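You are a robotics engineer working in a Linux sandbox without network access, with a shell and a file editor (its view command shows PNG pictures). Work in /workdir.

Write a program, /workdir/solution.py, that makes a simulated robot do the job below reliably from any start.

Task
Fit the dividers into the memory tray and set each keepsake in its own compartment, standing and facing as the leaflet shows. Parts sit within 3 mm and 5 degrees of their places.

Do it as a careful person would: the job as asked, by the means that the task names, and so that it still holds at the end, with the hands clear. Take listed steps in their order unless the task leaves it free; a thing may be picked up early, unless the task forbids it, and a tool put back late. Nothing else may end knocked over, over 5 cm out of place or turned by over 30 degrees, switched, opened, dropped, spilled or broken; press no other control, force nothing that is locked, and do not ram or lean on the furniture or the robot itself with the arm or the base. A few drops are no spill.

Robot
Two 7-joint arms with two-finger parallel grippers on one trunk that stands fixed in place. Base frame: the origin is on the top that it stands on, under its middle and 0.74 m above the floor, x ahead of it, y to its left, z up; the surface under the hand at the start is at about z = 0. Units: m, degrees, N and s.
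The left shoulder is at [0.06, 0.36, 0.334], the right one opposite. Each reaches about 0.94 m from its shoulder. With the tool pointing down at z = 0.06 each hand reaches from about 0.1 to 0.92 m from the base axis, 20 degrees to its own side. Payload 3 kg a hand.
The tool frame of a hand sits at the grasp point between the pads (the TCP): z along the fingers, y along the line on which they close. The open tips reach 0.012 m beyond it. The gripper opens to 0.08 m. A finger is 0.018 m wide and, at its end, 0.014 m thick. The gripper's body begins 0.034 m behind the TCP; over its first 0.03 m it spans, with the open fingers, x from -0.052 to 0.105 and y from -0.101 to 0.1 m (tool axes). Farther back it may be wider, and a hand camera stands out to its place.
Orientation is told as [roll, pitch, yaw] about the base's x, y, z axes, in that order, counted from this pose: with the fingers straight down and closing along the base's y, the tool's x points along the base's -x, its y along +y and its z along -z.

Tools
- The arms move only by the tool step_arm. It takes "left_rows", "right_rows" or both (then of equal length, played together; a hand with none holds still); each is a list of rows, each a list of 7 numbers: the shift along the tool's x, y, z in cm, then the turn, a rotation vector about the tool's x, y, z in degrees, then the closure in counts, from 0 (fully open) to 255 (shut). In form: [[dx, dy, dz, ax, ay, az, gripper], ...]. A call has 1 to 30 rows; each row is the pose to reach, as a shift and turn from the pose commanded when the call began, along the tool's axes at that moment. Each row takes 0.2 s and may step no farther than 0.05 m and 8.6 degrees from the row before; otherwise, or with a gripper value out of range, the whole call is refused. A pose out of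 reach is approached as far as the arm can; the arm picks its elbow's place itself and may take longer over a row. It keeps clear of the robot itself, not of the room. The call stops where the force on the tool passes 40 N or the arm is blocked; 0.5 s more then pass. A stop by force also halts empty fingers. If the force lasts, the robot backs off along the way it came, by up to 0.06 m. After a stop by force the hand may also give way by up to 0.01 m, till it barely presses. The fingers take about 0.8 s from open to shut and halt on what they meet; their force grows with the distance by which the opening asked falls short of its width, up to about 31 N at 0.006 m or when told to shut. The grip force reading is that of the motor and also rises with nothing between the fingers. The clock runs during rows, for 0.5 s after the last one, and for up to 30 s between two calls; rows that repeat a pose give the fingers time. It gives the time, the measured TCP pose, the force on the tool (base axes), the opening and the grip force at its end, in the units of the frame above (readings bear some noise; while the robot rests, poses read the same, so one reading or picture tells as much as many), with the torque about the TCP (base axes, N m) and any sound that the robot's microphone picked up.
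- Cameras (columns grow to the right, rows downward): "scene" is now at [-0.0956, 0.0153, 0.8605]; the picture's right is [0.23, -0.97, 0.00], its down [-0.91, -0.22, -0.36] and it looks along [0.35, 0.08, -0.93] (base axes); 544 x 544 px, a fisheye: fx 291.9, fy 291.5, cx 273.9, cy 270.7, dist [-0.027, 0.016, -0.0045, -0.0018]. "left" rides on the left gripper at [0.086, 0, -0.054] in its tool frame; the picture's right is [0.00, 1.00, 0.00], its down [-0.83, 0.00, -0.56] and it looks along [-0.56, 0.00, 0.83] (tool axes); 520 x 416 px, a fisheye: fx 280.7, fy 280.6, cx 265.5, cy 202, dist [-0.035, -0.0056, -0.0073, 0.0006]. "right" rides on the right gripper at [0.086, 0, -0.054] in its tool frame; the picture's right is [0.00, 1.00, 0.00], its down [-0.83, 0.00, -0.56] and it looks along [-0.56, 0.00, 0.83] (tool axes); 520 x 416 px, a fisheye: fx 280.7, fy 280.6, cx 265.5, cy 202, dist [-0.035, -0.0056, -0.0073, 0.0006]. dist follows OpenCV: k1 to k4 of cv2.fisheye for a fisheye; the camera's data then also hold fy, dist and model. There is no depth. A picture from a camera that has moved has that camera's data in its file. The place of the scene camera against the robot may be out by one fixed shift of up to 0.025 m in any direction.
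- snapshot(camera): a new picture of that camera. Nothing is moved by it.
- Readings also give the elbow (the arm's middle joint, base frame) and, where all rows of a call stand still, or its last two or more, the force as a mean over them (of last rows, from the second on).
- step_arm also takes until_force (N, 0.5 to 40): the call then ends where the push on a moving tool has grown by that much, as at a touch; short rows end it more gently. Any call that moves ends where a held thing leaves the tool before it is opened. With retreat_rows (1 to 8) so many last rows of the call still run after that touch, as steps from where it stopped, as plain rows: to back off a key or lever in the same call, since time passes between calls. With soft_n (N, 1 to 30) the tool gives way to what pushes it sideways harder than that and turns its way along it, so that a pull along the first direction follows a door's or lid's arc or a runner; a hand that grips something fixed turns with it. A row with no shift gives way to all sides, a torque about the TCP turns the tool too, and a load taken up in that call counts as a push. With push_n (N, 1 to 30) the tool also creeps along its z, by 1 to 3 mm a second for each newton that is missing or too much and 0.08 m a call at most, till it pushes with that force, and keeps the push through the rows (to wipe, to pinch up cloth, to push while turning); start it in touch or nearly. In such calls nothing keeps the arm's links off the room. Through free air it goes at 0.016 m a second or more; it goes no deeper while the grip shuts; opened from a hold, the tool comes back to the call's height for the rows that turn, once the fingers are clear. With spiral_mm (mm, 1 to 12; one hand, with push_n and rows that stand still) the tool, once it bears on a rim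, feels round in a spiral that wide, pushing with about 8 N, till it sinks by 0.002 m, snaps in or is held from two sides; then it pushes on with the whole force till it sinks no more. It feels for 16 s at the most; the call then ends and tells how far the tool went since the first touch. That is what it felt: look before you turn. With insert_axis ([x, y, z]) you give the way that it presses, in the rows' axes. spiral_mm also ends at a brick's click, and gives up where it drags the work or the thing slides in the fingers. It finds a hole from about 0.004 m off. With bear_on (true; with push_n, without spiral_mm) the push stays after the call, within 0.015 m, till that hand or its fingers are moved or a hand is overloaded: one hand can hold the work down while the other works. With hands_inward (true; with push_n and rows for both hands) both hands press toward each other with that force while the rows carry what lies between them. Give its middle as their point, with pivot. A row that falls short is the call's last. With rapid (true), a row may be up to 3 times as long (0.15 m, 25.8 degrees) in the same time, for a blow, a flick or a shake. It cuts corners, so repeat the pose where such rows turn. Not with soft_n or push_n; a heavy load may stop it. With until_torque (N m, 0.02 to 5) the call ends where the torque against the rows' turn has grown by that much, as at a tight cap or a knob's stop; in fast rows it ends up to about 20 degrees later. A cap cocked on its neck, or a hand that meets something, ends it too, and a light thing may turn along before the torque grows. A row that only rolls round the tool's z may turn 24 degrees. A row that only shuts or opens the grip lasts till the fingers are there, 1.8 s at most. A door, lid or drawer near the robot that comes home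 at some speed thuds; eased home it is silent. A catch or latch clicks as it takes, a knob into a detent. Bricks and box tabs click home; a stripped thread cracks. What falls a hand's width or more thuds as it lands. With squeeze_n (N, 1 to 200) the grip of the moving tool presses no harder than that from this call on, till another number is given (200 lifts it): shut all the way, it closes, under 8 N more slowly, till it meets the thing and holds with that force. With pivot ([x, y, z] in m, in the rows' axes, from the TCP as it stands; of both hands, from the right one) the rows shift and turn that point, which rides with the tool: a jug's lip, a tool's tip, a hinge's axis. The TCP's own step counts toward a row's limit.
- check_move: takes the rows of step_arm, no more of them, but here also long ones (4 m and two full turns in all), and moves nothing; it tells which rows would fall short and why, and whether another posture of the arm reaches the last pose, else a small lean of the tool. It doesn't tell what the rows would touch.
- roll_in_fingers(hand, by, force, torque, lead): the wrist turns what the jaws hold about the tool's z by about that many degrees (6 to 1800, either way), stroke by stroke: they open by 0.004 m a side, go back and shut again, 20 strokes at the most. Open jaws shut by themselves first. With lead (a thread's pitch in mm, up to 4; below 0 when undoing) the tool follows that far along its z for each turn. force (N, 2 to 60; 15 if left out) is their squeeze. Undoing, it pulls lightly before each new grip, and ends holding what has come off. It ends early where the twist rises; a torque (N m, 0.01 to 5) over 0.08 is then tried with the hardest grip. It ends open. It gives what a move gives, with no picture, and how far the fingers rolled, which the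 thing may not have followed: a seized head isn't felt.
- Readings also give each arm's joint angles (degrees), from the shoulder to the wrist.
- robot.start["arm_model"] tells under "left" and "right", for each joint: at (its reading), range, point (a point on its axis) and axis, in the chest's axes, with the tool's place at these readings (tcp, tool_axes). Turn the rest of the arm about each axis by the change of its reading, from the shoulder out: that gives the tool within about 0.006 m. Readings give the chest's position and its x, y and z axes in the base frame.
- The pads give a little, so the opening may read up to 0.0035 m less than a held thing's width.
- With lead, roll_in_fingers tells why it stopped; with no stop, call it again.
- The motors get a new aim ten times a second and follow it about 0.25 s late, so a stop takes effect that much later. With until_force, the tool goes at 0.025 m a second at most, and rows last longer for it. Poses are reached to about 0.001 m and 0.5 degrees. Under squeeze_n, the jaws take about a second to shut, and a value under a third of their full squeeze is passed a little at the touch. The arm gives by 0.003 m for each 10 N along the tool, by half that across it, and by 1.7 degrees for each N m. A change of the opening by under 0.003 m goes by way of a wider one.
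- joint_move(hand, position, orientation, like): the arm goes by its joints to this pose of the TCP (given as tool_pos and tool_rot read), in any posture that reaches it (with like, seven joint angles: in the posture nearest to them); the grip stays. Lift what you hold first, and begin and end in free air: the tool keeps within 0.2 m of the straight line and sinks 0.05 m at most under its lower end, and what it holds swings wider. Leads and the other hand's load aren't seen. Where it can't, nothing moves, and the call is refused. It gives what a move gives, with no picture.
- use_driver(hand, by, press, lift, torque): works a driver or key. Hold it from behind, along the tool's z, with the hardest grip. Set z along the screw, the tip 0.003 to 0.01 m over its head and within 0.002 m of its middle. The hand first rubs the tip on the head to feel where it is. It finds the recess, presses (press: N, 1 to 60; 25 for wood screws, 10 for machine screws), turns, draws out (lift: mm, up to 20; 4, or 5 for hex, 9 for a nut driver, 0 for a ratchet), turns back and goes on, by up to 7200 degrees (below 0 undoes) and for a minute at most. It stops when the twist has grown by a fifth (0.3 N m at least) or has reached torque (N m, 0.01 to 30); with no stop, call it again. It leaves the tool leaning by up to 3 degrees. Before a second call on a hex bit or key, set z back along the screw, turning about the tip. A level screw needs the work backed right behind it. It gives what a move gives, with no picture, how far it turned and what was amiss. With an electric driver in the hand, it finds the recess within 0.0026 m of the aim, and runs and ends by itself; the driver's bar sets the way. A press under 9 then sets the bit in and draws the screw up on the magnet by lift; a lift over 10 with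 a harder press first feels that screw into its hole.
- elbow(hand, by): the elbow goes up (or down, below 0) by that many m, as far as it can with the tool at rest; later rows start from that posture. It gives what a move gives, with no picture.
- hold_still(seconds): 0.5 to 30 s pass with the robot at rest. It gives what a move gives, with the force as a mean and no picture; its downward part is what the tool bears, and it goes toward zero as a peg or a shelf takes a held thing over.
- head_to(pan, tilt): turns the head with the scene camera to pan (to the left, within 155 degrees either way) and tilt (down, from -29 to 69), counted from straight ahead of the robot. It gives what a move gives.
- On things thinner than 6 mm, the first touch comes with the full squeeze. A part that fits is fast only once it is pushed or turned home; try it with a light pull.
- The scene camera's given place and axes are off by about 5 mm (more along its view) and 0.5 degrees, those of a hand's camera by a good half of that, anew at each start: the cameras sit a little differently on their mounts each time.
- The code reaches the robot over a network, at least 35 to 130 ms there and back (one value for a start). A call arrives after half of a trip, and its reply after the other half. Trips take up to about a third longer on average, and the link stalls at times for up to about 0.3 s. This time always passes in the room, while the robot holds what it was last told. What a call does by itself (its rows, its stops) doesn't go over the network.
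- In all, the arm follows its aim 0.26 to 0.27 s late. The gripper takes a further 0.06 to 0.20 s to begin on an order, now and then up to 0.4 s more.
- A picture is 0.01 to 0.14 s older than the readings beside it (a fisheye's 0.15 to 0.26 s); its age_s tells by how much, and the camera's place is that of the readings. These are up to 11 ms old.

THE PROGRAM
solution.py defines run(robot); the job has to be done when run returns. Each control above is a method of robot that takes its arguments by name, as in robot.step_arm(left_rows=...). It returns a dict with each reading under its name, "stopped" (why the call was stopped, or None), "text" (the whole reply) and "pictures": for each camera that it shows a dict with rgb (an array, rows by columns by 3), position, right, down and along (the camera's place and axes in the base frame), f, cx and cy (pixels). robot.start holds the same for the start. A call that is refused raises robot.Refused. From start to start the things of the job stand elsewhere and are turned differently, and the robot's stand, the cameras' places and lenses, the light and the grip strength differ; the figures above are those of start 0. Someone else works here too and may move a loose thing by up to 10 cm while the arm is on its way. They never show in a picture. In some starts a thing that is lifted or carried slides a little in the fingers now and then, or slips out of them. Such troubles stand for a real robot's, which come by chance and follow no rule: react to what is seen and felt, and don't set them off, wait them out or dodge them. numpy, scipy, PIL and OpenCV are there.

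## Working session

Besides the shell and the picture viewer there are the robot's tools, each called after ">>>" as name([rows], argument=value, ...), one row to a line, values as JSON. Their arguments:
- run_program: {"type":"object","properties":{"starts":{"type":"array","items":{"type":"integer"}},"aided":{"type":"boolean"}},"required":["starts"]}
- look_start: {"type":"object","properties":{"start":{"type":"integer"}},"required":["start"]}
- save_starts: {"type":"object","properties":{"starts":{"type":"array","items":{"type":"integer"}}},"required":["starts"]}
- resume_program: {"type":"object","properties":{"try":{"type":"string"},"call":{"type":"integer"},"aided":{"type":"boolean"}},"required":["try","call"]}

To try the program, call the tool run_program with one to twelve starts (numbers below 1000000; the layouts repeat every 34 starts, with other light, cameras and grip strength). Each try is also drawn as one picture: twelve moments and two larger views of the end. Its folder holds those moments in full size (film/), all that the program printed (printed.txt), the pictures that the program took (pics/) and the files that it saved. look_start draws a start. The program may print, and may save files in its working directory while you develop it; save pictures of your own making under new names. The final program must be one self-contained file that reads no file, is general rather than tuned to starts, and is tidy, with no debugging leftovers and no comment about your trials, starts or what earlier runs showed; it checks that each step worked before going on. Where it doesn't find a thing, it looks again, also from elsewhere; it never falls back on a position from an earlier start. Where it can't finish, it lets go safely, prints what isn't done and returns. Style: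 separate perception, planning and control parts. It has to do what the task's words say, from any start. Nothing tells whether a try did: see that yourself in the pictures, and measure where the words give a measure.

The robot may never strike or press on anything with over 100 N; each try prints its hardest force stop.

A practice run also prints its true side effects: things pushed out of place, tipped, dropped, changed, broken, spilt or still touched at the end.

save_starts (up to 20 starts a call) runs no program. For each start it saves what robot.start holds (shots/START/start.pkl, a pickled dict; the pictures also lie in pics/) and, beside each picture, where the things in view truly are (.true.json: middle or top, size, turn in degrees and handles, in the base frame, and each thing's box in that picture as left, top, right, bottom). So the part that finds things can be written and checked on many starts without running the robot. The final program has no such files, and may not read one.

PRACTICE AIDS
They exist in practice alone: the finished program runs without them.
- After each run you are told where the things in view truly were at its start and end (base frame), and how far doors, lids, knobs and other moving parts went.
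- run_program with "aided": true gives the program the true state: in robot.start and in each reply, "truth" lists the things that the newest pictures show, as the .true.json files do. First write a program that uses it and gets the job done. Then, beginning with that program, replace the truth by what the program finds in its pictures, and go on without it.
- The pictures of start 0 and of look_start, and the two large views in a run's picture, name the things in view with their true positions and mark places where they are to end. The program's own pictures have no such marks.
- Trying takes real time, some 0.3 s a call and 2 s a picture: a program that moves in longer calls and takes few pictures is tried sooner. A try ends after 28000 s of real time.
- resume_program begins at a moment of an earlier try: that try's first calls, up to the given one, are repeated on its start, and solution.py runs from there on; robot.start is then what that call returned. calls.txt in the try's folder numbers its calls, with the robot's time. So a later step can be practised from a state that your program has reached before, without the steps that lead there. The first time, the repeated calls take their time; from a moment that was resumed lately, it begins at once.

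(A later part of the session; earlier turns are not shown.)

```bash
cd /workdir && cat src/b_robot.py && sed -n 1,330p src/c_perception.py
```

```text
# ======================================================================================
# The robot's body
# ======================================================================================

SHOULDER = np.array([0.06, -0.36, 0.334])   # of the right arm; the left one is its mirror image
UPPER_ARM, FOREARM, WRIST_TO_TCP = np.array([[0.0825, 0, 0.316], [-0.0825, 0, 0.384], [-0.088, 0, 0.207]])
MIRROR = {"left": np.diag([1.0, -1, 1, 1]), "right": np.eye(4)}
JOINT_LOW = np.array([-164, -99, -164, 6, -164, -33, -209])
JOINT_HIGH = np.array([164, 99, 164, 174, 164, 179, 119])
PARKED = np.array([0.0, -30, 0, 90, 0, 120, 0])
DOWN = pose(rotation=np.diag([-1.0, 1, -1]))   # the tool's axes at roll, pitch and yaw 0
TIP = 0.012                                    # the fingertips' reach beyond the TCP
FULL_OPENING = 0.08
PAD_WIDTH = 18                                 # mm

STAND = Solid(("hidden", lathe((51, 0), (51, 43))), ("hidden", box((-46, 33), (-30, 30), (43, 93))),
              ("hidden", box((-105, 73), (-26, 26), (93, 111))),
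              ("hidden", np.vstack([prism(circle(20, (0, 0), 8), 111, 112), prism(circle(28, (-150, 0), 8), 780, 781)])),
              *(("hidden", prism([(x, side * 360 + s * y) for x, y in ((-95, 55), (-40, 95), (90, 95), (135, 40))
                                  for s in (-1, 1)], 0, 25)) for side in (-1, 1)),
              *(("hidden", prism(circle(68, (60, side * 360), 12), 25, 140)) for side in (-1, 1)), spacing=6)
FINGERS = {side: Solid(("hidden", box((-9, 9), (0, 14 * side), (-10, 12))),
                       ("hidden", np.vstack([box((-9, 9), (5 * side, 14 * side), (-10,)),
                                             box((-11, 11), (13 * side, 26 * side), (-26, -34))])))
           for side in (-1, 1)}
PALM = Solid(("hidden", box((-24, 24), (-101, 101), (-34, -95))),
             ("hidden", box((-53, -24), (-24, 24), (-45, -85))),
             *(("hidden", np.array([(x, y, z) for x, z in outline for y in (-half, half)], float))
               for half, outline in ((15, [(93, -49), (108, -69), (88, -85), (71, -65)]),
                                     (8, [(24, -90), (24, -104), (80, -70), (85, -80)]))), spacing=4)

# Balls that cover each link, from the foot to the hand: x, y, z and radius in the link's frame, mm.
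LINK_BALLS = [np.array(balls) * MM for balls in (
    [(0, 0, -300, 75), (-75, 0, -290, 95), (0, 0, -240, 68), (0, 0, -175, 62), (0, 0, -110, 64)],
    [(0, -55, 0, 66), (0, 55, 0, 66)],
    [(0, 0, 100, 64), (0, 0, 175, 60), (20, 0, 250, 62), (82, -50, 316, 62), (82, 50, 316, 62)],
    [(-65, 0, 70, 62), (-82, 0, 150, 58)],
    [(0, 0, -170, 62), (0, -65, -90, 45), (0, 65, -90, 45), (0, -65, 0, 58), (0, 65, 0, 58)],
    [(-10, 0, 0, 58), (-88, 0, -30, 55), (-88, 0, 30, 50)],
    [(0, 0, -130, 48), (0, -65, -130, 30), (0, 65, -130, 30), (45, 0, -85, 20), (85, 0, -62, 30),
     (-33, 0, -66, 27), *((0, y, -62, 30) for y in (-78, -39, 0, 39, 78)), (0, -30, -18, 20), (0, 30, -18, 20)])]
BALL_LINK = np.concatenate([[link] * len(balls) for link, balls in enumerate(LINK_BALLS)])
BALL_RADIUS = np.vstack(LINK_BALLS)[:, 3]
GRIPPER_BALLS = 10   # the last so many cover what PALM and FINGERS describe more closely

# The robot keeps these balls round the gripper at least so far from the axis of either arm's column.
ENVELOPE = np.array([(x, side * y, z, radius) for side in (-1, 1) for x, y, z, radius in (
    (0, 82, -46, 26), (0, 86, -95, 22), (-35, 10, -82, 23), (-40, 13, -48, 17), (106, 11, -67, 7),
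    (13, 39, 7, 9), (-13, 39, 7, 9))]) * MM
COLUMN_RADIUS = 0.1


def link_frames(hand, joints):
    """The frames of the links that carry balls, the tool last, for one posture or many."""
    q = np.moveaxis(np.asarray(joints, float), -1, 0)
    upper = turn("z", q[0]) @ turn("y", q[1]) @ turn("z", q[2])
    fore = upper @ turn("y", q[3])
    rolled = fore @ turn("z", q[4])
    bent = rolled @ turn("y", q[5])
    elbow = SHOULDER + upper @ UPPER_ARM
    wrist = elbow + fore @ FOREARM
    links = [(np.eye(3), SHOULDER), (turn("z", q[0]), SHOULDER), (upper, SHOULDER), (fore, elbow),
             (rolled, wrist), (bent, wrist), (bent @ turn("z", q[6]), wrist + bent @ WRIST_TO_TCP)]
    frames = np.tile(np.eye(4), (len(links), *q.shape[1:], 1, 1))
    for frame, (axes, origin) in zip(frames, links):
        frame[..., :3, :3], frame[..., :3, 3] = axes, origin
    return MIRROR[hand] @ frames @ MIRROR[hand]


def tool_at(hand, joints):
    return link_frames(hand, joints)[-1]


def carried(frames, points):
    """The points, given in each of the frames, in the base frame."""
    return points @ np.swapaxes(frames[..., :3, :3], -1, -2) + frames[..., None, :3, 3]


def ball_centres(frames):
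    return np.concatenate([carried(frame, balls[:, :3]) for frame, balls in zip(frames, LINK_BALLS)], axis=-2)


def body_balls(joints, looking=None):
    """Centres and radii of balls that cover both arms, but for the hand that is looking."""
    return np.vstack([np.column_stack([ball_centres(link_frames(hand, joints[hand])), BALL_RADIUS + 0.012])
                      [(BALL_LINK < 5) | (hand != looking)] for hand in HANDS])


def column_gap(tools):
    """How much nearer to the arms' columns the robot will let the gripper come, for one pose or many."""
    x, y, z = np.moveaxis(carried(tools, ENVELOPE[:, :3]), -1, 0)
    offsets = x - SHOULDER[0], np.abs(y) + SHOULDER[1], np.maximum(z - SHOULDER[2] + COLUMN_RADIUS, 0)
    return (np.linalg.norm(offsets, axis=0) - ENVELOPE[:, 3]).min(axis=-1) - COLUMN_RADIUS


def postures(hand, tool, margin=4.0):
    """Joint angles that put the tool at this pose, sampled over the last joint."""
    tool = MIRROR[hand] @ tool @ MIRROR[hand]
    q7, branch = np.array(list(product(np.arange(JOINT_LOW[6], JOINT_HIGH[6], 2.0), (-1, 1)))).T
    bent = tool[:3, :3] @ turn("z", -q7)
    wrist = tool[:3, 3] - SHOULDER - bent @ WRIST_TO_TCP
    upper, fore = np.linalg.norm([UPPER_ARM, FOREARM], axis=1)
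    straight = np.arctan2(UPPER_ARM[0], UPPER_ARM[2]) - np.arctan2(FOREARM[0], FOREARM[2])
    with np.errstate(invalid="ignore"):
        q4 = np.degrees(straight + np.arccos(((wrist ** 2).sum(axis=1) - upper ** 2 - fore ** 2)
                                             / (2 * upper * fore)))
        from_fore = turn("y", -q4) @ UPPER_ARM + FOREARM
        from_bent = np.einsum("nji,nj->ni", bent, wrist)
        spread = np.arccos(from_fore[:, 2] / np.hypot(from_bent[:, 0], from_bent[:, 2]))
    q6 = wrap(np.degrees(branch * spread - np.arctan2(from_bent[:, 0], from_bent[:, 2])) - 90) + 90
    unrolled = np.einsum("nij,nj->ni", turn("y", q6), from_bent)
    q5 = wrap(np.degrees(np.arctan2(0, from_fore[:, 0]) - np.arctan2(unrolled[:, 1], unrolled[:, 0])))
    arm = bent @ turn("y", -q6) @ turn("z", -q5) @ turn("y", -q4)
    q1, q3 = np.degrees(np.arctan2([arm[:, 1, 2], arm[:, 2, 1]], [arm[:, 0, 2], -arm[:, 2, 0]]))
    q2 = np.degrees(np.arccos(np.clip(arm[:, 2, 2], -1, 1)))
    joints = np.vstack([np.column_stack([*shoulder, q4, q5, q6, q7])
                        for shoulder in ((q1, q2, q3), (wrap(q1 + 180), -q2, wrap(q3 + 180)))])
    return joints[np.all((joints > JOINT_LOW + margin) & (joints < JOINT_HIGH - margin), axis=1)]
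# ======================================================================================
# Perception
# ======================================================================================

CAMERA_PLACE = np.array([0.086, 0.0, -0.054])   # of a hand camera, in the tool frame
CAMERA_AXIS = np.array([-0.56, 0.0, 0.83])
COLOURS = np.array(list(PAINTS.values()), np.float32)
DARK = 10      # added to colours, so that the grain in dark places doesn't count as a hue
MISFIT = 5.0   # the cost of a colour that a paint does not explain at all

# Spreads (shift in m, turn in rad) that a fit allows about the axes of a frame.
SLIDE_ON_TABLE = np.array([0.02, 0.02, 0, 0, 0, 0.3])
SLIDE_IN_SPACE = np.array([0.02, 0.02, 0.006, 0, 0, 0.02])
SEEMING = np.array([0.003, 0.003, 0.005, 0, 0, 0.015])
SLIDE_IN_FINGERS = np.array([0.0002, 0.0002, 0.004, 0, 0.08, 0.02])
GRIPPING = np.array([0.0001, 0.0005, 0, 0, 0, 0.02])
PLAY_IN_SLOTS = np.array([0.0004, 0.0004, 0, 0, 0, 0.003])
SLIDE_IN_SLOTS = np.array([0.002, 0.001, 0.006, 0, 0.04, 0.006])
SLIDE_IN_COMPARTMENT = np.array([0.003, 0.003, 0, 0, 0, 0.07])
SETTLING = np.array([0.0002, 0.0002, 0.0005, 0, 0.005, 0.006])
MOUNT_SPREAD = np.array([0.003, 0.003, 0.004, 0.006, 0.006, 0.006])

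# What each open finger hides, for the finger on either side.
FINGER_OUTLINES = {
    side: Solid(("hidden", box((-10, 10), (-1.5 * side, 15.5 * side), (-14, 13))),
                ("hidden", np.vstack([box((-11, 11), (4 * side, 16 * side), (-8,)),
                                      box((-13, 13), (8 * side, 34 * side), (-26, -40))])), spacing=20)
    for side in (-1, 1)}


@dataclass
class Table:
    """The mat's extent."""
    low: np.ndarray = field(default_factory=lambda: np.array([-0.1, -1.0]))
    high: np.ndarray = field(default_factory=lambda: np.array([1.0, 1.0]))

    def holds(self, points, margin=0.0):
        flat = np.asarray(points)[..., :2]
        return np.all((flat > self.low + margin) & (flat < self.high - margin), axis=-1)

    def points(self, spacing):
        ticks = (np.arange(low + spacing, high - spacing / 2, spacing) for low, high in zip(self.low, self.high))
        return np.array(list(product(*ticks, [0.0])))


@dataclass
class Camera:
    """What has been learnt about one camera."""
    mount_error: np.ndarray = field(default_factory=lambda: np.eye(4))
    shift: np.ndarray = field(default_factory=lambda: np.zeros(3))
    tint: np.ndarray = field(default_factory=lambda: np.ones(3))


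class View:
    """One picture, with the camera's geometry and what the robot hides in it."""

    def __init__(self, picture, camera, table, balls, tool=None, opening=0.0):
        self.rgb = picture["rgb"].astype(np.float32)
        self.camera, self.table, self.balls, self.tool = camera, table, balls, tool
        self.focal = np.array([picture["f"], picture["fy"]])
        self.middle = np.array([picture["cx"], picture["cy"]])
        self.distortion = np.array(picture["dist"])
        axes = np.column_stack([picture[name] for name in ("right", "down", "along")])
        place = picture["position"] if tool is None else apply(tool, CAMERA_PLACE)
        self.given = pose(place, Rotation.from_matrix(axes).as_matrix())
        self.screens = [(STAND, np.eye(4))]
        if tool is not None:
            self.screens += [(outline, tool @ pose((0, side * opening / 2, 0)))
                             for side, outline in FINGER_OUTLINES.items()]
        self.light = self._measure_light()

    @property
    def frame(self):
        return pose(self.camera.shift) @ self.given @ self.camera.mount_error

    @property
    def origin(self):
        return self.frame[:3, 3]

    def _measure_light(self):
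        """The light at each pixel, as told by the mat round it."""
        stride = int(np.clip(0.005 * self.focal[0] / self.origin[2], 2, 8))
        pixels, seen = self.grid(stride), self.rgb[::stride, ::stride]
        red, green, blue = np.moveaxis(seen, -1, 0)
        mat = (blue < 250) & (blue > 1.25 * red) & (green > 1.08 * red) & (blue > 1.05 * green)
        mat &= (self.usable(pixels) & self.table.holds(self.ground(pixels))).reshape(mat.shape)
        if mat.sum() > 150:
            self.camera.tint = np.median(seen[mat], axis=0) / COLOURS[MAT]
        weight = mat[..., None].astype(np.float32).repeat(3, axis=-1)
        nearby = ((cv2.GaussianBlur(weight * seen, (0, 0), 8) + 0.02 * self.camera.tint * COLOURS[MAT])
                  / (cv2.GaussianBlur(weight, (0, 0), 8) + 0.02))
        even = cv2.medianBlur(np.where(weight > 0, seen, nearby).round().astype(np.uint8), 17)
        return cv2.resize(even, self.rgb.shape[1::-1]).clip(1) / COLOURS[MAT]

    def _stretch(self, angle):
        return 1 + np.polyval([*self.distortion[::-1], 0], angle ** 2)

    def pixel_size(self, point):
        return np.linalg.norm(point - self.origin) / self.focal[0]

    def grid(self, stride):
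        rows, columns = np.mgrid[0:self.rgb.shape[0]:stride, 0:self.rgb.shape[1]:stride]
        return np.column_stack([columns.ravel(), rows.ravel()]).astype(float)

    def project(self, points, frame=None):
        local = apply(inverse(self.frame if frame is None else frame), points)
        across = np.hypot(local[..., 0], local[..., 1]) + 1e-12
        angle = np.minimum(np.arctan2(across, local[..., 2]), 1.3)
        return local[..., :2] * (angle * self._stretch(angle) / across)[..., None] * self.focal + self.middle

    def rays(self, pixels):
        flat = (pixels - self.middle) / self.focal
        angle = radius = np.minimum(np.linalg.norm(flat, axis=-1, keepdims=True), 1.2)
        for _ in range(5):
            angle = radius / self._stretch(angle)
        return np.concatenate([unit(flat) * np.sin(angle), np.cos(angle)], axis=-1) @ self.frame[:3, :3].T

    def ground(self, pixels, height=0.0):
        """Where the pixels' rays come down to a height."""
        rays = self.rays(pixels)
        return self.origin + rays * (height - self.origin[2]) / np.minimum(rays[..., 2:], -1e-3)

    def usable(self, pixels):
        """Which pixels lie in the picture and are not hidden by the robot's body."""
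        size = np.array(self.rgb.shape[1::-1])
        good = np.all((pixels > 2) & (pixels < size - 3), axis=-1)
        good &= np.linalg.norm((pixels - self.middle) / self.focal, axis=-1) < 0.93
        rays = self.rays(pixels)
        if self.tool is not None:
            local = rays @ self.tool[:3, :3]
            good &= np.degrees(np.arctan2(-local[:, 0], local[:, 2])) < 70
        offsets = self.balls[:, :3] - self.origin
        along = rays @ offsets.T
        inside = self.balls[:, 3] ** 2 + along ** 2 - (offsets ** 2).sum(axis=1)
        entry = self.origin[2] + (along - np.sqrt(inside.clip(0))) * rays[:, 2:]
        return good & ~np.any((inside > 0) & (along > 0) & (entry > 0.015), axis=1)

    def colours(self, pixels):
        flat = pixels.reshape(-1, 2).astype(np.float32)
        rows = np.resize(flat, (len(flat) // 1024 + 1, 1024, 2))
        values = cv2.remap(self.rgb, rows, None, cv2.INTER_LINEAR, borderMode=cv2.BORDER_REPLICATE)
        return values.reshape(-1, 3)[:len(flat)].reshape(*pixels.shape[:-1], 3)

    def trace(self, pixels, scene):
        """Distance, paint and normal of what the pixels should show of (solid, pose) pairs."""
        rays, ground = self.rays(pixels), self.ground(pixels)
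        depth = np.linalg.norm(ground - self.origin, axis=1)
        paint = np.where(self.table.holds(ground), MAT, HIDDEN)
        normal = np.tile([0.0, 0.0, 1.0], (len(rays), 1))
        for solid, frame in [*scene, *self.screens]:
            distance, face = solid.cast(apply(inverse(frame), self.origin), rays @ frame[:3, :3])
            nearer = distance < depth
            depth[nearer], paint[nearer] = distance[nearer], solid.paints[face[nearer]]
            normal[nearer] = solid.planes[face[nearer], :3] @ frame[:3, :3].T
        return depth, paint, normal

    def paint_costs(self, pixels, paints=slice(None)):
        """How badly each paint, lit more or less, explains each pixel's colour."""
        colours = self.colours(pixels)
        columns, rows = np.clip(pixels.astype(int), 0, np.array(self.rgb.shape[1::-1]) - 1).T
        lit = COLOURS[paints] * self.light[rows, columns, None]
        weighted = lit * np.where(colours < 250, 1, 0.02)[:, None]
        gain = (np.einsum("npc,nc->np", weighted, colours) + 1) / (np.einsum("npc,npc->np", weighted, lit) + 1)
        hue = np.linalg.norm(colours[:, None] - np.minimum(gain[..., None] * lit, 255), axis=-1)
        hue /= 3 + 0.05 * np.linalg.norm(colours, axis=-1, keepdims=True)
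        is_mat = np.arange(len(COLOURS))[paints] == MAT
        shade = np.where(is_mat, np.log(gain) / np.where(gain > 1, 0.18, 0.4), np.log(gain / 0.9) / 0.6)
        return np.minimum(((hue * np.where(is_mat, 1.8, 1)) ** 2 + shade ** 2) / 2, MISFIT)


class Patch:
    """The part of a view round a point, as evidence for each paint against the known scene."""

    def __init__(self, view, centre, radius, grain, reach, scene):
        self.view, self.step = view, max(grain, 0.7 * view.pixel_size(centre))
        steepness = max(-unit(centre - view.origin)[2], 0.45)
        self.margin = int(np.ceil(reach / self.step))
        half = int(np.ceil(radius / steepness / self.step)) + self.margin
        self.size = 2 * half + 1
        ticks = np.arange(-half, half + 1) * self.step
        points = centre + np.stack(np.meshgrid(ticks, ticks, [0.0], indexing="ij"), axis=-1).reshape(-1, 3)
        pixels = view.project(points)
        self.points, self.rays = points, unit(points - view.origin)
        self.depth, behind, _ = view.trace(pixels, scene)
        costs = view.paint_costs(pixels)
        self.evidence = (costs[np.arange(len(costs)), behind][:, None] - costs).astype(np.float32)
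        self.usable = view.usable(pixels) & (behind != HIDDEN)
        self.behind = behind
        self.evidence[~self.usable] = 0

    def render(self, solid, frame):
        """The paint that the solid would show in each cell; -1 where it doesn't show."""
        distance, face = solid.cast(apply(inverse(frame), self.view.origin), self.rays @ frame[:3, :3])
        return np.where(distance < self.depth + 1e-5, solid.paints[face], -1), np.isfinite(distance)

    def judge(self, solid, frame):
        paint, outline = self.render(solid, frame)
        cells = np.flatnonzero((paint >= 0) & self.usable)
        total = float(self.evidence[cells, paint[cells]].sum())
        return Sighting(frame, total * self.step ** 2, total / max(len(cells), 1),
                        len(cells) / max(outline.sum(), 1))

    def slide(self, solid, frame):
        """The best sighting of the solid when it is shifted over the table."""
        shape, inner = (self.size, self.size), slice(self.margin, self.size - self.margin)
        paint = self.render(solid, frame)[0].reshape(shape)[inner, inner]
        scores = np.zeros((2 * self.margin + 1,) * 2, np.float32)
        for index in np.unique(paint[paint >= 0]):
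            scores += cv2.matchTemplate(self.evidence[:, index].reshape(shape),
                                        (paint == index).astype(np.float32), cv2.TM_CCORR)
        cell = np.array(np.unravel_index(scores.argmax(), scores.shape)) - self.margin
        return scores.max(), pose((*cell * self.step, 0)) @ frame

    def weigh(self, solid, frames):
        """The evidence for the solid at each of many poses, as a mean over its surface."""
        points, faces = solid.skin
        sights = carried(frames, points) - self.view.origin
        lengths = np.linalg.norm(sights, axis=-1)
        facing = -np.sum(sights * (solid.planes[faces, :3] @ np.swapaxes(frames[:, :3, :3], 1, 2)), axis=-1) / lengths
        corner = self.points[0] - self.view.origin
        cells = ((sights[..., :2] * corner[2] / sights[..., 2:] - corner[:2]) / self.step).round().astype(int)
        inside = np.all((cells >= 0) & (cells < self.size), axis=-1)
        cells = cells @ (self.size, 1) * inside
        shown = inside & (facing > 0) & (lengths < self.depth[cells] + 2 * MM)
        return np.mean(self.evidence[cells, solid.paints[faces]] * facing * shown, axis=1)

    def suspects(self, solid):
        """Places that show the solid's paints where the scene has none, the likeliest first."""
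        evidence = self.evidence[:, np.unique(solid.paints)].max(axis=1) * (self.behind != PAPER)
        evidence = ndimage.gaussian_filter(evidence.reshape(self.size, self.size), 0.007 / self.step)
        peaks = np.flatnonzero((evidence == ndimage.maximum_filter(evidence, 0.08 / self.step)) & (evidence > 1))
        print("  suspects", [(*(self.points[k, :2] * 1000).round().astype(int).tolist(), round(float(evidence.ravel()[k]), 1)) for k in peaks])  # dbg
        return self.points[peaks[np.argsort(-evidence.ravel()[peaks])]]

    def best(self, solid, frames):
        _, frame = max((self.slide(solid, frame) for frame in frames), key=lambda found: found[0])
        return self.judge(solid, frame)


@dataclass
class Sighting:
    pose: np.ndarray
    evidence: float      # summed over the area
    clarity: float       # evidence for each cell, up to MISFIT
    visible: float       # the share of the thing that is in sight
    edge_share: float = 0.0   # the share of its edges that lie where they should


def hue_of(colours):
    logs = np.log(colours + DARK)
    return logs - logs.mean(axis=-1, keepdims=True)


class Outline:
    """The edges of a solid that a view should show, and what should lie on either side of each."""

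    def __init__(self, view, solid, frame, scene):
        points = apply(frame, solid.edge_points)
        pixels = view.project(points)
        along = unit(view.project(points + 1e-4 * solid.edge_tangents @ frame[:3, :3].T) - pixels)
        across = along[:, ::-1] * [1, -1]
        kept = np.flatnonzero(view.usable(pixels))
        probes = pixels[kept] + np.array([-1.0, 0.0, 1.0])[:, None, None] * across[kept]
        depth, paint, normal = (values.reshape(3, len(kept), *values.shape[1:])
                                for values in view.trace(probes.reshape(-1, 2), [(solid, frame), *scene]))
        looks = COLOURS[paint] * (0.6 + 0.4 * normal[..., 2:])
        flush = (np.sum(normal[0] * normal[2], axis=1) > 0.99) & (np.abs(depth[0] - depth[2]) < 3 * MM)
        creased = (normal[::2, :, 2].max(axis=0) > 0.5) & (np.sum(normal[0] * normal[2], axis=1) < 0.5)
        gap = depth - np.linalg.norm(points[kept] - view.origin, axis=1)
        shows = ((gap[1] > -0.5 * MM) & (np.abs(gap).min(axis=0) < 2 * MM) & np.all(paint != HIDDEN, axis=0)
                 & ((paint[0] != paint[2]) | creased))
        self.view, self.index = view, kept[shows]
        self.points, self.along, self.across = solid.edge_points[self.index], along[self.index], across[self.index]
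        self.hues = hue_of(COLOURS[paint[::2, shows]] * view.camera.tint)
        self.contrast = np.log((looks[2] + DARK) / (looks[0] + DARK))[shows]
        self.reversed_weight = np.where(flush, 0, 0.6)[shows]   # shadows can reverse a step, but not a print's

    def _colours(self, pixels):
        return np.mean([self.view.colours(pixels + side * self.along) for side in (-0.8, 0.8)], axis=0)

    def likeness(self, pixels):
        """From 0 to 1, how much the picture looks like each edge at pixels given for it."""
        sides = np.array([self._colours(pixels + side * self.across) for side in (-1.3, 1.3)])
        step = np.log((sides[1] + DARK) / (sides[0] + DARK))
        amiss = sum(np.sum((hue_of(colours) - hue) ** 2, axis=-1) for colours, hue in zip(sides, self.hues))
        sense = np.where(np.sum(step * self.contrast, axis=-1) > 0, 1, self.reversed_weight)
        size = np.linalg.norm(step, axis=-1)
        return size / (size + 0.3) * sense / np.sqrt(1 + amiss / 0.05)

    def support(self, frames):
        """The mean likeness of the edges for each of these poses of the solid."""
        return self.likeness(self.view.project(carried(frames, self.points))).sum(axis=-1) / max(len(self.index), 1)

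    def match(self, frame, reach):
        """Looks across each edge; gives where it lies in the picture, and whether it was found."""
        pixels = self.view.project(apply(frame, self.points))
        offsets = np.arange(-np.ceil(reach) - 1, np.ceil(reach) + 1.1, 0.5)
        profile = self._colours(pixels + offsets[:, None, None] * self.across)
        slope = np.linalg.norm(profile[2:] - profile[:-2], axis=-1)
        before, peak, after, offsets = slope[:-2], slope[1:-1], slope[2:], offsets[2:-2, None]
        merit = (self.likeness(pixels + offsets[..., None] * self.across) * np.exp(-0.5 * (offsets / reach) ** 2)
                 * ((peak >= before) & (peak > after) & (peak > 3)))
        exact = offsets + (before - after) / (4 * np.minimum(before - 2 * peak + after, -1e-6))
        shift = np.take_along_axis(exact, merit.argmax(axis=0)[None], axis=0)[0]
        return pixels + shift[:, None] * self.across, merit.max(axis=0) > 0.08


def twists(vectors):
    frames = np.tile(np.eye(4), (len(vectors), 1, 1))
    frames[:, :3, :3], frames[:, :3, 3] = Rotation.from_rotvec(vectors[:, 3:]).as_matrix(), vectors[:, :3]
    return frames


def vote(view, solid, frame, scene, spread, axes=np.eye(4), pivot=None):
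    """The pose, within about the spread along the axes, whose edges the view supports best."""
    outline = Outline(view, solid, frame, scene)
    pivot = pose(apply(frame, solid.centre) if pivot is None else pivot, axes[:3, :3])
    random, best = np.random.default_rng(0), np.zeros((1, 6))
    for scale in (1, 0.3, 0.12):
        tried = np.vstack([best, best[np.arange(500) % len(best)] + scale * random.normal(size=(500, 6)) * (spread > 0)])
        frames = pivot @ twists(tried * spread) @ inverse(pivot) @ frame
        order = np.argsort(0.004 * np.linalg.norm(tried, axis=1) - outline.support(frames))
        best = tried[order[:10]]
    return frames[order[0]]


def fit_edges(views, solid, frame, scene, spread=SLIDE_ON_TABLE, axes=np.eye(4),
              reaches=(6, 4, 2.5, 2), apparent=None, bias=None):
    """Moves the solid, by about the spread along the axes, till its edges lie on the views'.
```

```bash
cd /workdir && sed -n 330,700p src/c_perception.py
```

```text
    Given the solid's apparent pose in each view, the camera's mount is fitted too. The bias tells
    how many pixels off each edge is known to lie. Gives the pose and the share of edges that fit.
    """
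    camera, calibrate = views[0].camera, apparent is not None
    pivot = pose(apply(frame, solid.centre), axes[:3, :3])
    spreads = np.concatenate([spread, MOUNT_SPREAD * calibrate])
    free = np.flatnonzero(spreads)
    bias = np.zeros(len(solid.edge_points)) if bias is None else bias

    def unpack(values):
        full = np.zeros(12)
        full[free] = values * spreads[free]
        mount = twist(full[6:]) if calibrate else camera.mount_error
        return pivot @ twist(full[:6]) @ inverse(pivot) @ frame, mount

    def residuals(values, matches):
        placed, mount = unpack(values)
        misses = []
        for outline, pixels, found in matches:
            shown = outline.view.project(apply(placed, outline.points), pose(camera.shift) @ outline.view.given @ mount)
            misses.append((np.sum((shown - pixels) * outline.across, axis=1) + bias[outline.index])[found])
        return np.concatenate([*misses, values])

    values = np.zeros(len(free))
    for reach in reaches:
        placed, camera.mount_error = unpack(values)
        shown, apparent = apparent or [placed] * len(views), None
        outlines = [Outline(view, solid, seen, scene) for view, seen in zip(views, shown)]
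        matches = [(outline, *outline.match(seen, reach)) for outline, seen in zip(outlines, shown)]
        result = least_squares(residuals, values, args=(matches,), loss="cauchy", f_scale=reach / 4, max_nfev=15)
        values = result.x
    placed, camera.mount_error = unpack(values)
    sought = sum(len(outline.index) for outline in outlines)
    return placed, np.sum(np.abs(result.fun[:-len(free)]) < 1) / max(sought, 1)


def search(view, solid, frames, scene, reach):
    """The best sighting of the solid near any of these poses, which lie at one place."""
    return Patch(view, apply(frames[0], solid.centre), solid.radius, solid.grain, reach, scene).best(solid, frames)


def sharpen(view, solid, frame, scene):
    """Refines the pose of a standing solid by its edges."""
    slack = max(1.5 * solid.grain, view.pixel_size(frame[:3, 3]))
    frame = vote(view, solid, frame, scene, np.array([slack, slack, 0, 0, 0, slack / solid.radius]))
    frame, share = fit_edges([view], solid, frame, scene, reaches=(3, 2, 2))
    sharp = Patch(view, apply(frame, solid.centre), solid.radius, solid.grain, 0, scene).judge(solid, frame)
    sharp.edge_share = share
    return sharp


def guess_poses(patches, solid, spot):
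    """The poses near a spot, lying any way, that the patches of several views speak for most."""
    def weigh(frames):
        return sum(patch.weigh(solid, frames @ pose(-solid.centre)) for patch in patches) - 20 * sunk(frames)

    def sunk(frames):
        return np.maximum(-carried(frames, solid.corners - solid.centre)[..., 2].min(axis=1), 0)

    random, halves = np.random.default_rng(0), (solid.high - solid.low) / 2
    stride = np.concatenate([np.ones(3), 1.5 / np.sqrt(halves @ halves - halves ** 2)])
    frames = np.tile(np.eye(4), (8000, 1, 1))
    frames[:, :3, :3] = Rotation.random(len(frames), random).as_matrix()
    frames[:, :3, 3] = spot + random.normal(size=(len(frames), 3)) * 0.012
    if solid.radius > 0.05:   # a long thing lies about level, and the spot may be anywhere along it
        yaws, rolls = random.uniform(0, 360, (2, len(frames)))
        frames[:, :3, :3] = turn("z", yaws) @ turn("y", random.normal(0, 4, len(frames))) @ turn("x", rolls)
        frames[:, :3, 3] += frames[:, :3, 0] * random.uniform(-1, 1, (len(frames), 1)) * solid.radius
    scores = np.concatenate([weigh(chunk) for chunk in np.split(frames, 8)])
    for count, shift in zip(np.geomspace(200, 12, 16).astype(int), np.geomspace(0.006, 0.0007, 16)):
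        frames = frames[np.argsort(-scores)[:count]]
        tries = 1500 // count
        steps = random.normal(size=(count, tries, 6)) * shift * stride * (random.random((count, tries, 6)) < 0.6)
        steps[:, 0] = 0
        steps[..., 0] *= max(1, solid.radius / 0.03)
        tried = frames[:, None] @ twists(steps.reshape(-1, 6)).reshape(count, tries, 4, 4)
        scores = weigh(tried.reshape(-1, 4, 4)).reshape(count, tries)
        frames, scores = tried[np.arange(count), scores.argmax(axis=1)], scores.max(axis=1)
    return frames[np.argsort(-scores)] @ pose(-solid.centre)


def locate(views, solid, spot, scene):
    """The best sighting of a solid near a spot, however it lies."""
    patches = [Patch(view, spot, solid.radius, solid.grain, solid.radius + 0.02, scene) for view in views]
    spread = np.array([0.002, 0.002, 0.002, 0.1, 0.1, 0.1])
    sightings = []
    for guess in guess_poses(patches, solid, spot):
        frame, share = fit_edges(views, solid, guess, scene, spread, reaches=(4, 3, 2, 2))
        judged = [patch.judge(solid, frame) for patch in patches]
        sightings.append(Sighting(frame, *np.mean([(one.evidence, one.clarity, one.visible) for one in judged], axis=0), share))
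    return sightings


class Held:
    """A part in the fingers. Its edges as they looked when it was gripped show how it has slid since."""

    def __init__(self, view, solid, frame, scene):
        self.solid, tool = solid, view.tool
        before = frame  # dbg
        frame, _ = fit_edges([view], solid, frame, scene, GRIPPING, flat_pose(0, 0, yaw_of(tool)), (4, 2.5, 2))
        print("  ref", ((frame - before)[:3, 3] @ tool[:3, :3] * 1000).round(1), round(wrap(yaw_of(frame) - yaw_of(before)), 1))  # dbg
        self.pose = inverse(tool) @ frame
        self.first = self.pose  # dbg
        outline = Outline(view, self.solid, frame, scene)
        pixels, found = outline.match(frame, 2)
        misses = np.sum((pixels - view.project(apply(frame, outline.points))) * outline.across, axis=1)
        self.bias = np.zeros(len(self.solid.edge_points))
        self.bias[outline.index] = misses * found

    def measure(self, view, scene):
        """Brings the part's pose in the tool's frame up to date; tells whether it could be made out."""
        tool, solid = view.tool, self.solid
        best = fit_edges([view], solid, tool @ self.pose, scene, SETTLING, tool, (2, 2), bias=self.bias)
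        shares = [round(best[1], 2)]  # dbg
        for scale in (1, 2.5, 1):
            voted = vote(view, solid, best[0], scene, scale * SLIDE_IN_FINGERS, tool, tool[:3, 3])
            slid = fit_edges([view], solid, voted, scene, 2 * SETTLING, tool, (3, 2, 2), bias=self.bias)
            best = slid if slid[1] > best[1] + 0.06 else best
            shares.append(round(slid[1], 2))  # dbg
            if best[1] > 0.75:
                break
        self.pose = inverse(tool) @ best[0]
        print("  held", ((apply(self.pose, solid.centre) - apply(self.first, solid.centre)) * 1000).round(1), rotation_vector(self.pose @ inverse(self.first)).round(1), *shares)  # dbg
        return best[1] > 0.3


def find_spots(view, scene, height=0.012):
    """The middles of spots on the table that are neither mat nor explained by the scene."""
    stride = 1 if view.tool is None else 2
    pixels, shape = view.grid(stride), view.rgb[::stride, ::stride].shape[:2]
    ground = view.ground(pixels, height)
    odd = view.table.holds(view.ground(pixels), 0.015) & (-view.rays(pixels)[:, 2] > 0.45)
    odd[odd] = view.paint_costs(pixels[odd], [MAT])[:, 0] > 0.7 * MISFIT
    known = np.zeros_like(odd)
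    known[odd] = ~view.usable(pixels[odd]) | (view.trace(pixels[odd], scene)[1] != MAT)
    odd = odd.reshape(shape) & ~ndimage.binary_dilation(known.reshape(shape), iterations=2)
    labels, count = ndimage.label(ndimage.binary_opening(ndimage.binary_closing(odd), np.ones((2, 2))))
    spots = []
    for label in 1 + np.flatnonzero(np.bincount(labels.ravel(), minlength=count + 1)[1:] >= 12):
        points = ground[labels.ravel() == label]
        if len(points) * (stride * view.pixel_size(points.mean(axis=0))) ** 2 > 1.2e-4:
            spots.append(points.mean(axis=0))
    return spots


def measure_table(view):
    """The extent of the mat in a picture from the head."""
    pixels = view.grid(2)
    shape = view.rgb[::2, ::2].shape[:2]
    mat = (view.paint_costs(pixels, [MAT])[:, 0] < 3) & view.usable(pixels)
    mat[mat] = view.trace(pixels[mat], [])[1] == MAT
    labels, _ = ndimage.label(ndimage.binary_opening(mat.reshape(shape)))
    areas = np.bincount(labels.ravel())
    points = view.ground(pixels[(labels.ravel() > 0) & (areas[labels.ravel()] > 150)])
    return Table(*np.percentile(points[:, :2], [0.1, 99.9], axis=0))


def seek(view, thing, frame, scene, reach):
    """The best sighting of the thing within reach of a pose; a small thing may have been turned."""
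    yaws = [0] if thing.period == ROUND or thing.solid.radius > 0.08 else range(0, thing.period, 8)
    sighting = search(view, thing.solid, [frame @ flat_pose(0, 0, yaw) for yaw in yaws], scene, reach)
    return sharpen(view, thing.solid, sighting.pose, scene)


def identify(view, thing, frame, scene, reach):
    """The thing's pose, if the view shows it within reach of this one; else None."""
    sighting = seek(view, thing, frame, scene, reach)
    print("  see", thing.name, (sighting.pose[:3, 3] * 1000).round(1), round(yaw_of(sighting.pose), 2), f"c{sighting.clarity:.1f} v{sighting.visible:.2f} e{sighting.edge_share:.2f}")  # dbg
    return sighting.pose if sighting.clarity > 0.3 and sighting.edge_share > 0.5 else None


class Scene:
    """Where the things are believed to be, and the ways to find that out from a view."""

    def __init__(self):
        self.table = Table()
        self.tray, self.holder = Thing("tray", TRAY), Thing("holder", HOLDER, 180)
        self.leaflet = Thing("leaflet", LEAFLET)
        self.parts = leaflet_steps()
        self.missed = {part: [] for part in self.parts}   # the poses at which each part was sought in vain

    def solids(self, *without):
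        return [(thing.solid, thing.pose) for thing in (self.tray, self.holder, self.leaflet, *self.parts)
                if thing.pose is not None and thing not in without]

    def target(self, part):
        return self.tray.pose @ part.place

    def misfit(self, part):
        """How far a part is from its place, as a share of what is allowed. A divider can only stand too high."""
        error = inverse(self.target(part)) @ part.turned_like(part.pose, self.target(part))
        if part.is_divider:
            return (error[2, 3] + abs(error[2, 0]) * part.solid.high[0]) / SHIFT_ALLOWED
        return max(np.linalg.norm(error[:3, 3]) / SHIFT_ALLOWED, abs(yaw_of(error)) / TURN_ALLOWED)

    def in_compartment(self, part):
        return part.pose is not None and np.linalg.norm((part.pose - self.target(part))[:3, 3]) < 0.025

    def contents(self, thing):
        return [part for part in self.parts if part.pose is not None and thing.covers(part.pose[:3, 3])]

    def loose(self):
        """The keepsakes that are not in the tray."""
        return [part for part in self.parts if not part.is_divider and part not in self.contents(self.tray)]

    def shift(self, thing, frame):
        """Moves the tray or the holder, with what is in it."""
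        for part in self.contents(thing):
            part.pose = frame @ inverse(thing.pose) @ part.pose
        thing.pose = frame

    def lose(self, part):
        self.missed[part].append(part.pose)
        part.pose, part.fitted = None, False

    def in_sight(self, view, points):
        """Which of these points on the table the view shows well."""
        pixels = view.project(points)
        depth, _, _ = view.trace(pixels, self.solids(*self.loose()))
        return (view.usable(pixels) & (depth > np.linalg.norm(points - view.origin, axis=1) - 0.04)
                & (-view.rays(pixels)[:, 2] > 0.5))

    def open_between(self, eye, point):
        """Whether the line of sight is well clear of the robot's stand and the leaflet."""
        line = np.linspace(eye, point + 0.03 * unit(eye - point), 30)
        return min(STAND.distance(line).min(), LEAFLET.distance(apply(inverse(self.leaflet.pose), line)).min()) > 0.008

    def bare_points(self):
        """Points all over the mat, where it isn't covered by the robot or the furniture."""
        points = self.table.points(0.03)
        gaps = [solid.distance(apply(inverse(frame), points + (0, 0, 0.005)))
                for solid, frame in [*self.solids(*self.parts), (STAND, np.eye(4))]]
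        return points[np.min(gaps, axis=0) > 0.01]

    def confirm(self, view, part, reach):
        """Measures a part near where it is believed to be; tells whether it is there."""
        frame = identify(view, part, part.pose, self.solids(part), reach)
        if frame is not None:
            part.pose = frame
        return frame is not None

    def follow_tray(self, view, *more):
        """Measures the tray afresh; tells whether it is still about there."""
        others = [*self.solids(self.tray), *more]
        frame, share = fit_edges([view], TRAY, self.tray.pose, others, reaches=(4, 2.5, 2))
        if share < 0.7:
            found = sharpen(view, TRAY, search(view, TRAY, [self.tray.pose], others, 0.02).pose, others)
            frame, share = max((frame, share), (found.pose, found.edge_share), key=lambda fit: fit[1])
        print("  tray", (frame[:2, 3] * 1000).round(1), round(yaw_of(frame), 2), round(share, 2))  # dbg
        if share > 0.45:
            self.shift(self.tray, frame)
        return share > 0.45

    def track(self, view, thing):
        """Finds the tray or the holder in a picture from the head, after it may have been moved."""
        others = self.solids(thing, *self.contents(thing))
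        frames = [thing.pose @ flat_pose(0, 0, yaw) for yaw in range(-45, 46, 3)]
        frame = search(view, thing.solid, frames, others, 0.12).pose
        self.shift(thing, frame)
        self.shift(thing, sharpen(view, thing.solid, frame, self.solids(thing)).pose)
        print("  track", thing.name, (thing.pose[:2, 3] * 1000).round(1), round(yaw_of(thing.pose), 1))  # dbg

    def examine(self, view, part):
        """Measures a part that has been put in its place; tells whether it could be made out."""
        solid, others, place = part.solid, self.solids(part), part.turned_like(self.target(part), part.pose)
        spread = SLIDE_IN_SLOTS if part.is_divider else SLIDE_IN_COMPARTMENT
        voted = vote(view, solid, place, others, spread, place)
        frame, share = fit_edges([view], solid, voted, others, spread, place, (3, 2, 2))
        first = share  # dbg
        if part.is_divider:
            home, home_share = fit_edges([view], solid, place, others, PLAY_IN_SLOTS, place, (2, 2))
            if home_share > share - 0.12:
                frame, share = home, home_share
        elif share < 0.78:
            found = seek(view, part, place, others, 0.015)
            if found.edge_share > share + 0.06:
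                frame, share = found.pose, found.edge_share
        error = inverse(self.target(part)) @ part.turned_like(frame, self.target(part))  # dbg
        print("  error", part.name, (error[:3, 3] * 1000).round(1), rotation_vector(error).round(1), round(first, 2), round(share, 2))  # dbg
        if share > 0.6:
            part.pose = frame
        return share > 0.6

    def sweep(self, view, thing, centre, reach, yaws):
        """The best sighting of the thing, standing on the table within reach of a point."""
        others = self.solids(thing)
        sighting = search(view, thing.solid, [flat_pose(*centre[:2], yaw) for yaw in yaws], others, reach)
        x, y, yaw = *sighting.pose[:2, 3], yaw_of(sighting.pose)
        return search(view, thing.solid, [flat_pose(x, y, yaw + more) for more in range(-6, 7, 2)],
                      others, thing.solid.radius / 3)

    def find_furniture(self, view):
        """Finds the mat, the tray, the leaflet and the holder in a picture from the head."""
        self.table = view.table = measure_table(view)
        self.tray.pose = self.leaflet.pose = self.holder.pose = None
        middle = (self.table.low + self.table.high) / 2
        tray = self.sweep(view, self.tray, middle, 0.5, range(0, 360, 8))
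        self.tray.pose = sharpen(view, TRAY, tray.pose, self.solids()).pose
        back = self.table.high[0] - LEAFLET.high[1]
        self.leaflet.pose = max((self.sweep(view, self.leaflet, (back, y), 0.1, (-100, -90, -80))
                                 for y in np.arange(self.table.low[1] + 0.25, self.table.high[1] - 0.1, 0.2)),
                                key=lambda sighting: sighting.evidence).pose
        holder = self.sweep(view, Thing("holder", LOADED_HOLDER), middle, 0.6, range(0, 180, 8))
        self.holder.pose = sharpen(view, LOADED_HOLDER, holder.pose, self.solids()).pose

    def find_dividers(self, view):
        """Tells the long dividers in the holder from the short ones."""
        def length_gain(seat):
            patch = Patch(view, apply(seat, LONG_DIVIDER.centre), 0.05, 0.0028, 0.09, self.solids(*dividers))
            return patch.judge(LONG_DIVIDER, seat).evidence - patch.judge(SHORT_DIVIDER, seat).evidence

        dividers = [part for part in self.parts if part.is_divider]
        seats = [self.holder.pose @ flat_pose(0, y * MM, 0, GROOVE_FLOOR * MM) for y in GROOVES]
        for divider, seat in zip(dividers, sorted(seats, key=length_gain, reverse=True)):
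            divider.pose = seat

    def apparent_tray(self, view):
        """Where the tray seems to be to a camera that isn't quite where it is believed to be."""
        others = self.solids(self.tray)
        seen = self.sweep(view, self.tray, self.tray.pose[:3, 3], 0.05, [yaw_of(self.tray.pose)]).pose
        seen = vote(view, TRAY, seen, others, SEEMING, pivot=seen[:3, 3])
        return fit_edges([view], TRAY, seen, others, SLIDE_IN_SPACE, reaches=(4, 3, 2))[0]

    def align_hand(self, views):
        """Measures the tray and the mount of a hand's camera from several views; tells whether they agree."""
        apparent = [self.apparent_tray(view) for view in views]
        frame, share = fit_edges(views, TRAY, flat_pose(*apparent[0][:2, 3], yaw_of(apparent[0])),
                                 self.solids(self.tray), reaches=(6, 6, 4, 2.5, 2), apparent=apparent)
        print(len(views), "calibrated", round(share, 2), frame[:2, 3], round(yaw_of(frame), 2), views[0].camera.mount_error[:3, 3] * 1000, rotation_vector(views[0].camera.mount_error))  # dbg
        self.tray.pose = frame
        return share > 0.75

    def align_head(self, view):
        """Corrects the place of the head's camera by the tray, as the hands have measured it."""
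        for _ in range(2):
            view.camera.shift += self.tray.pose[:3, 3] - self.apparent_tray(view)[:3, 3]

    def survey(self, view):
        """Names the spots on the table, and so finds the loose keepsakes that the view shows."""
        def near(frame, point):
            return frame is not None and np.linalg.norm((frame[:3, 3] - point)[:2]) < 0.025

        def weight(part, sighting):
            disproved = view.tool is None and any(near(frame, sighting.pose[:3, 3]) for frame in self.missed[part])
            return 0 if disproved or sighting.clarity < 0.15 else sighting.evidence

        loose = self.loose()
        others = self.solids(*loose)
        patches = [(spot, Patch(view, spot, 0.034, 0.0019, 0.014, others)) for spot in find_spots(view, others)]
        sightings = [[patch.best(part.solid, [flat_pose(*spot[:2], yaw) for yaw in range(0, part.period, 24)])
                      for part in loose] for spot, patch in patches]
        weights = np.array([list(map(weight, loose, row)) for row in sightings]).reshape(len(patches), len(loose))
        for row, column in zip(*linear_sum_assignment(weights, maximize=True)):
            part, sighting = loose[column], sightings[row][column]
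            frame = sighting.pose if weights[row, column] else None
            if frame is not None and view.tool is not None:
                frame = identify(view, part, frame, others, 0.004) if sighting.visible > 0.6 else None
            if frame is not None:
                for mistaken in loose:
                    if near(mistaken.pose, frame[:3, 3]):
                        mistaken.pose = None
                part.pose = frame
```

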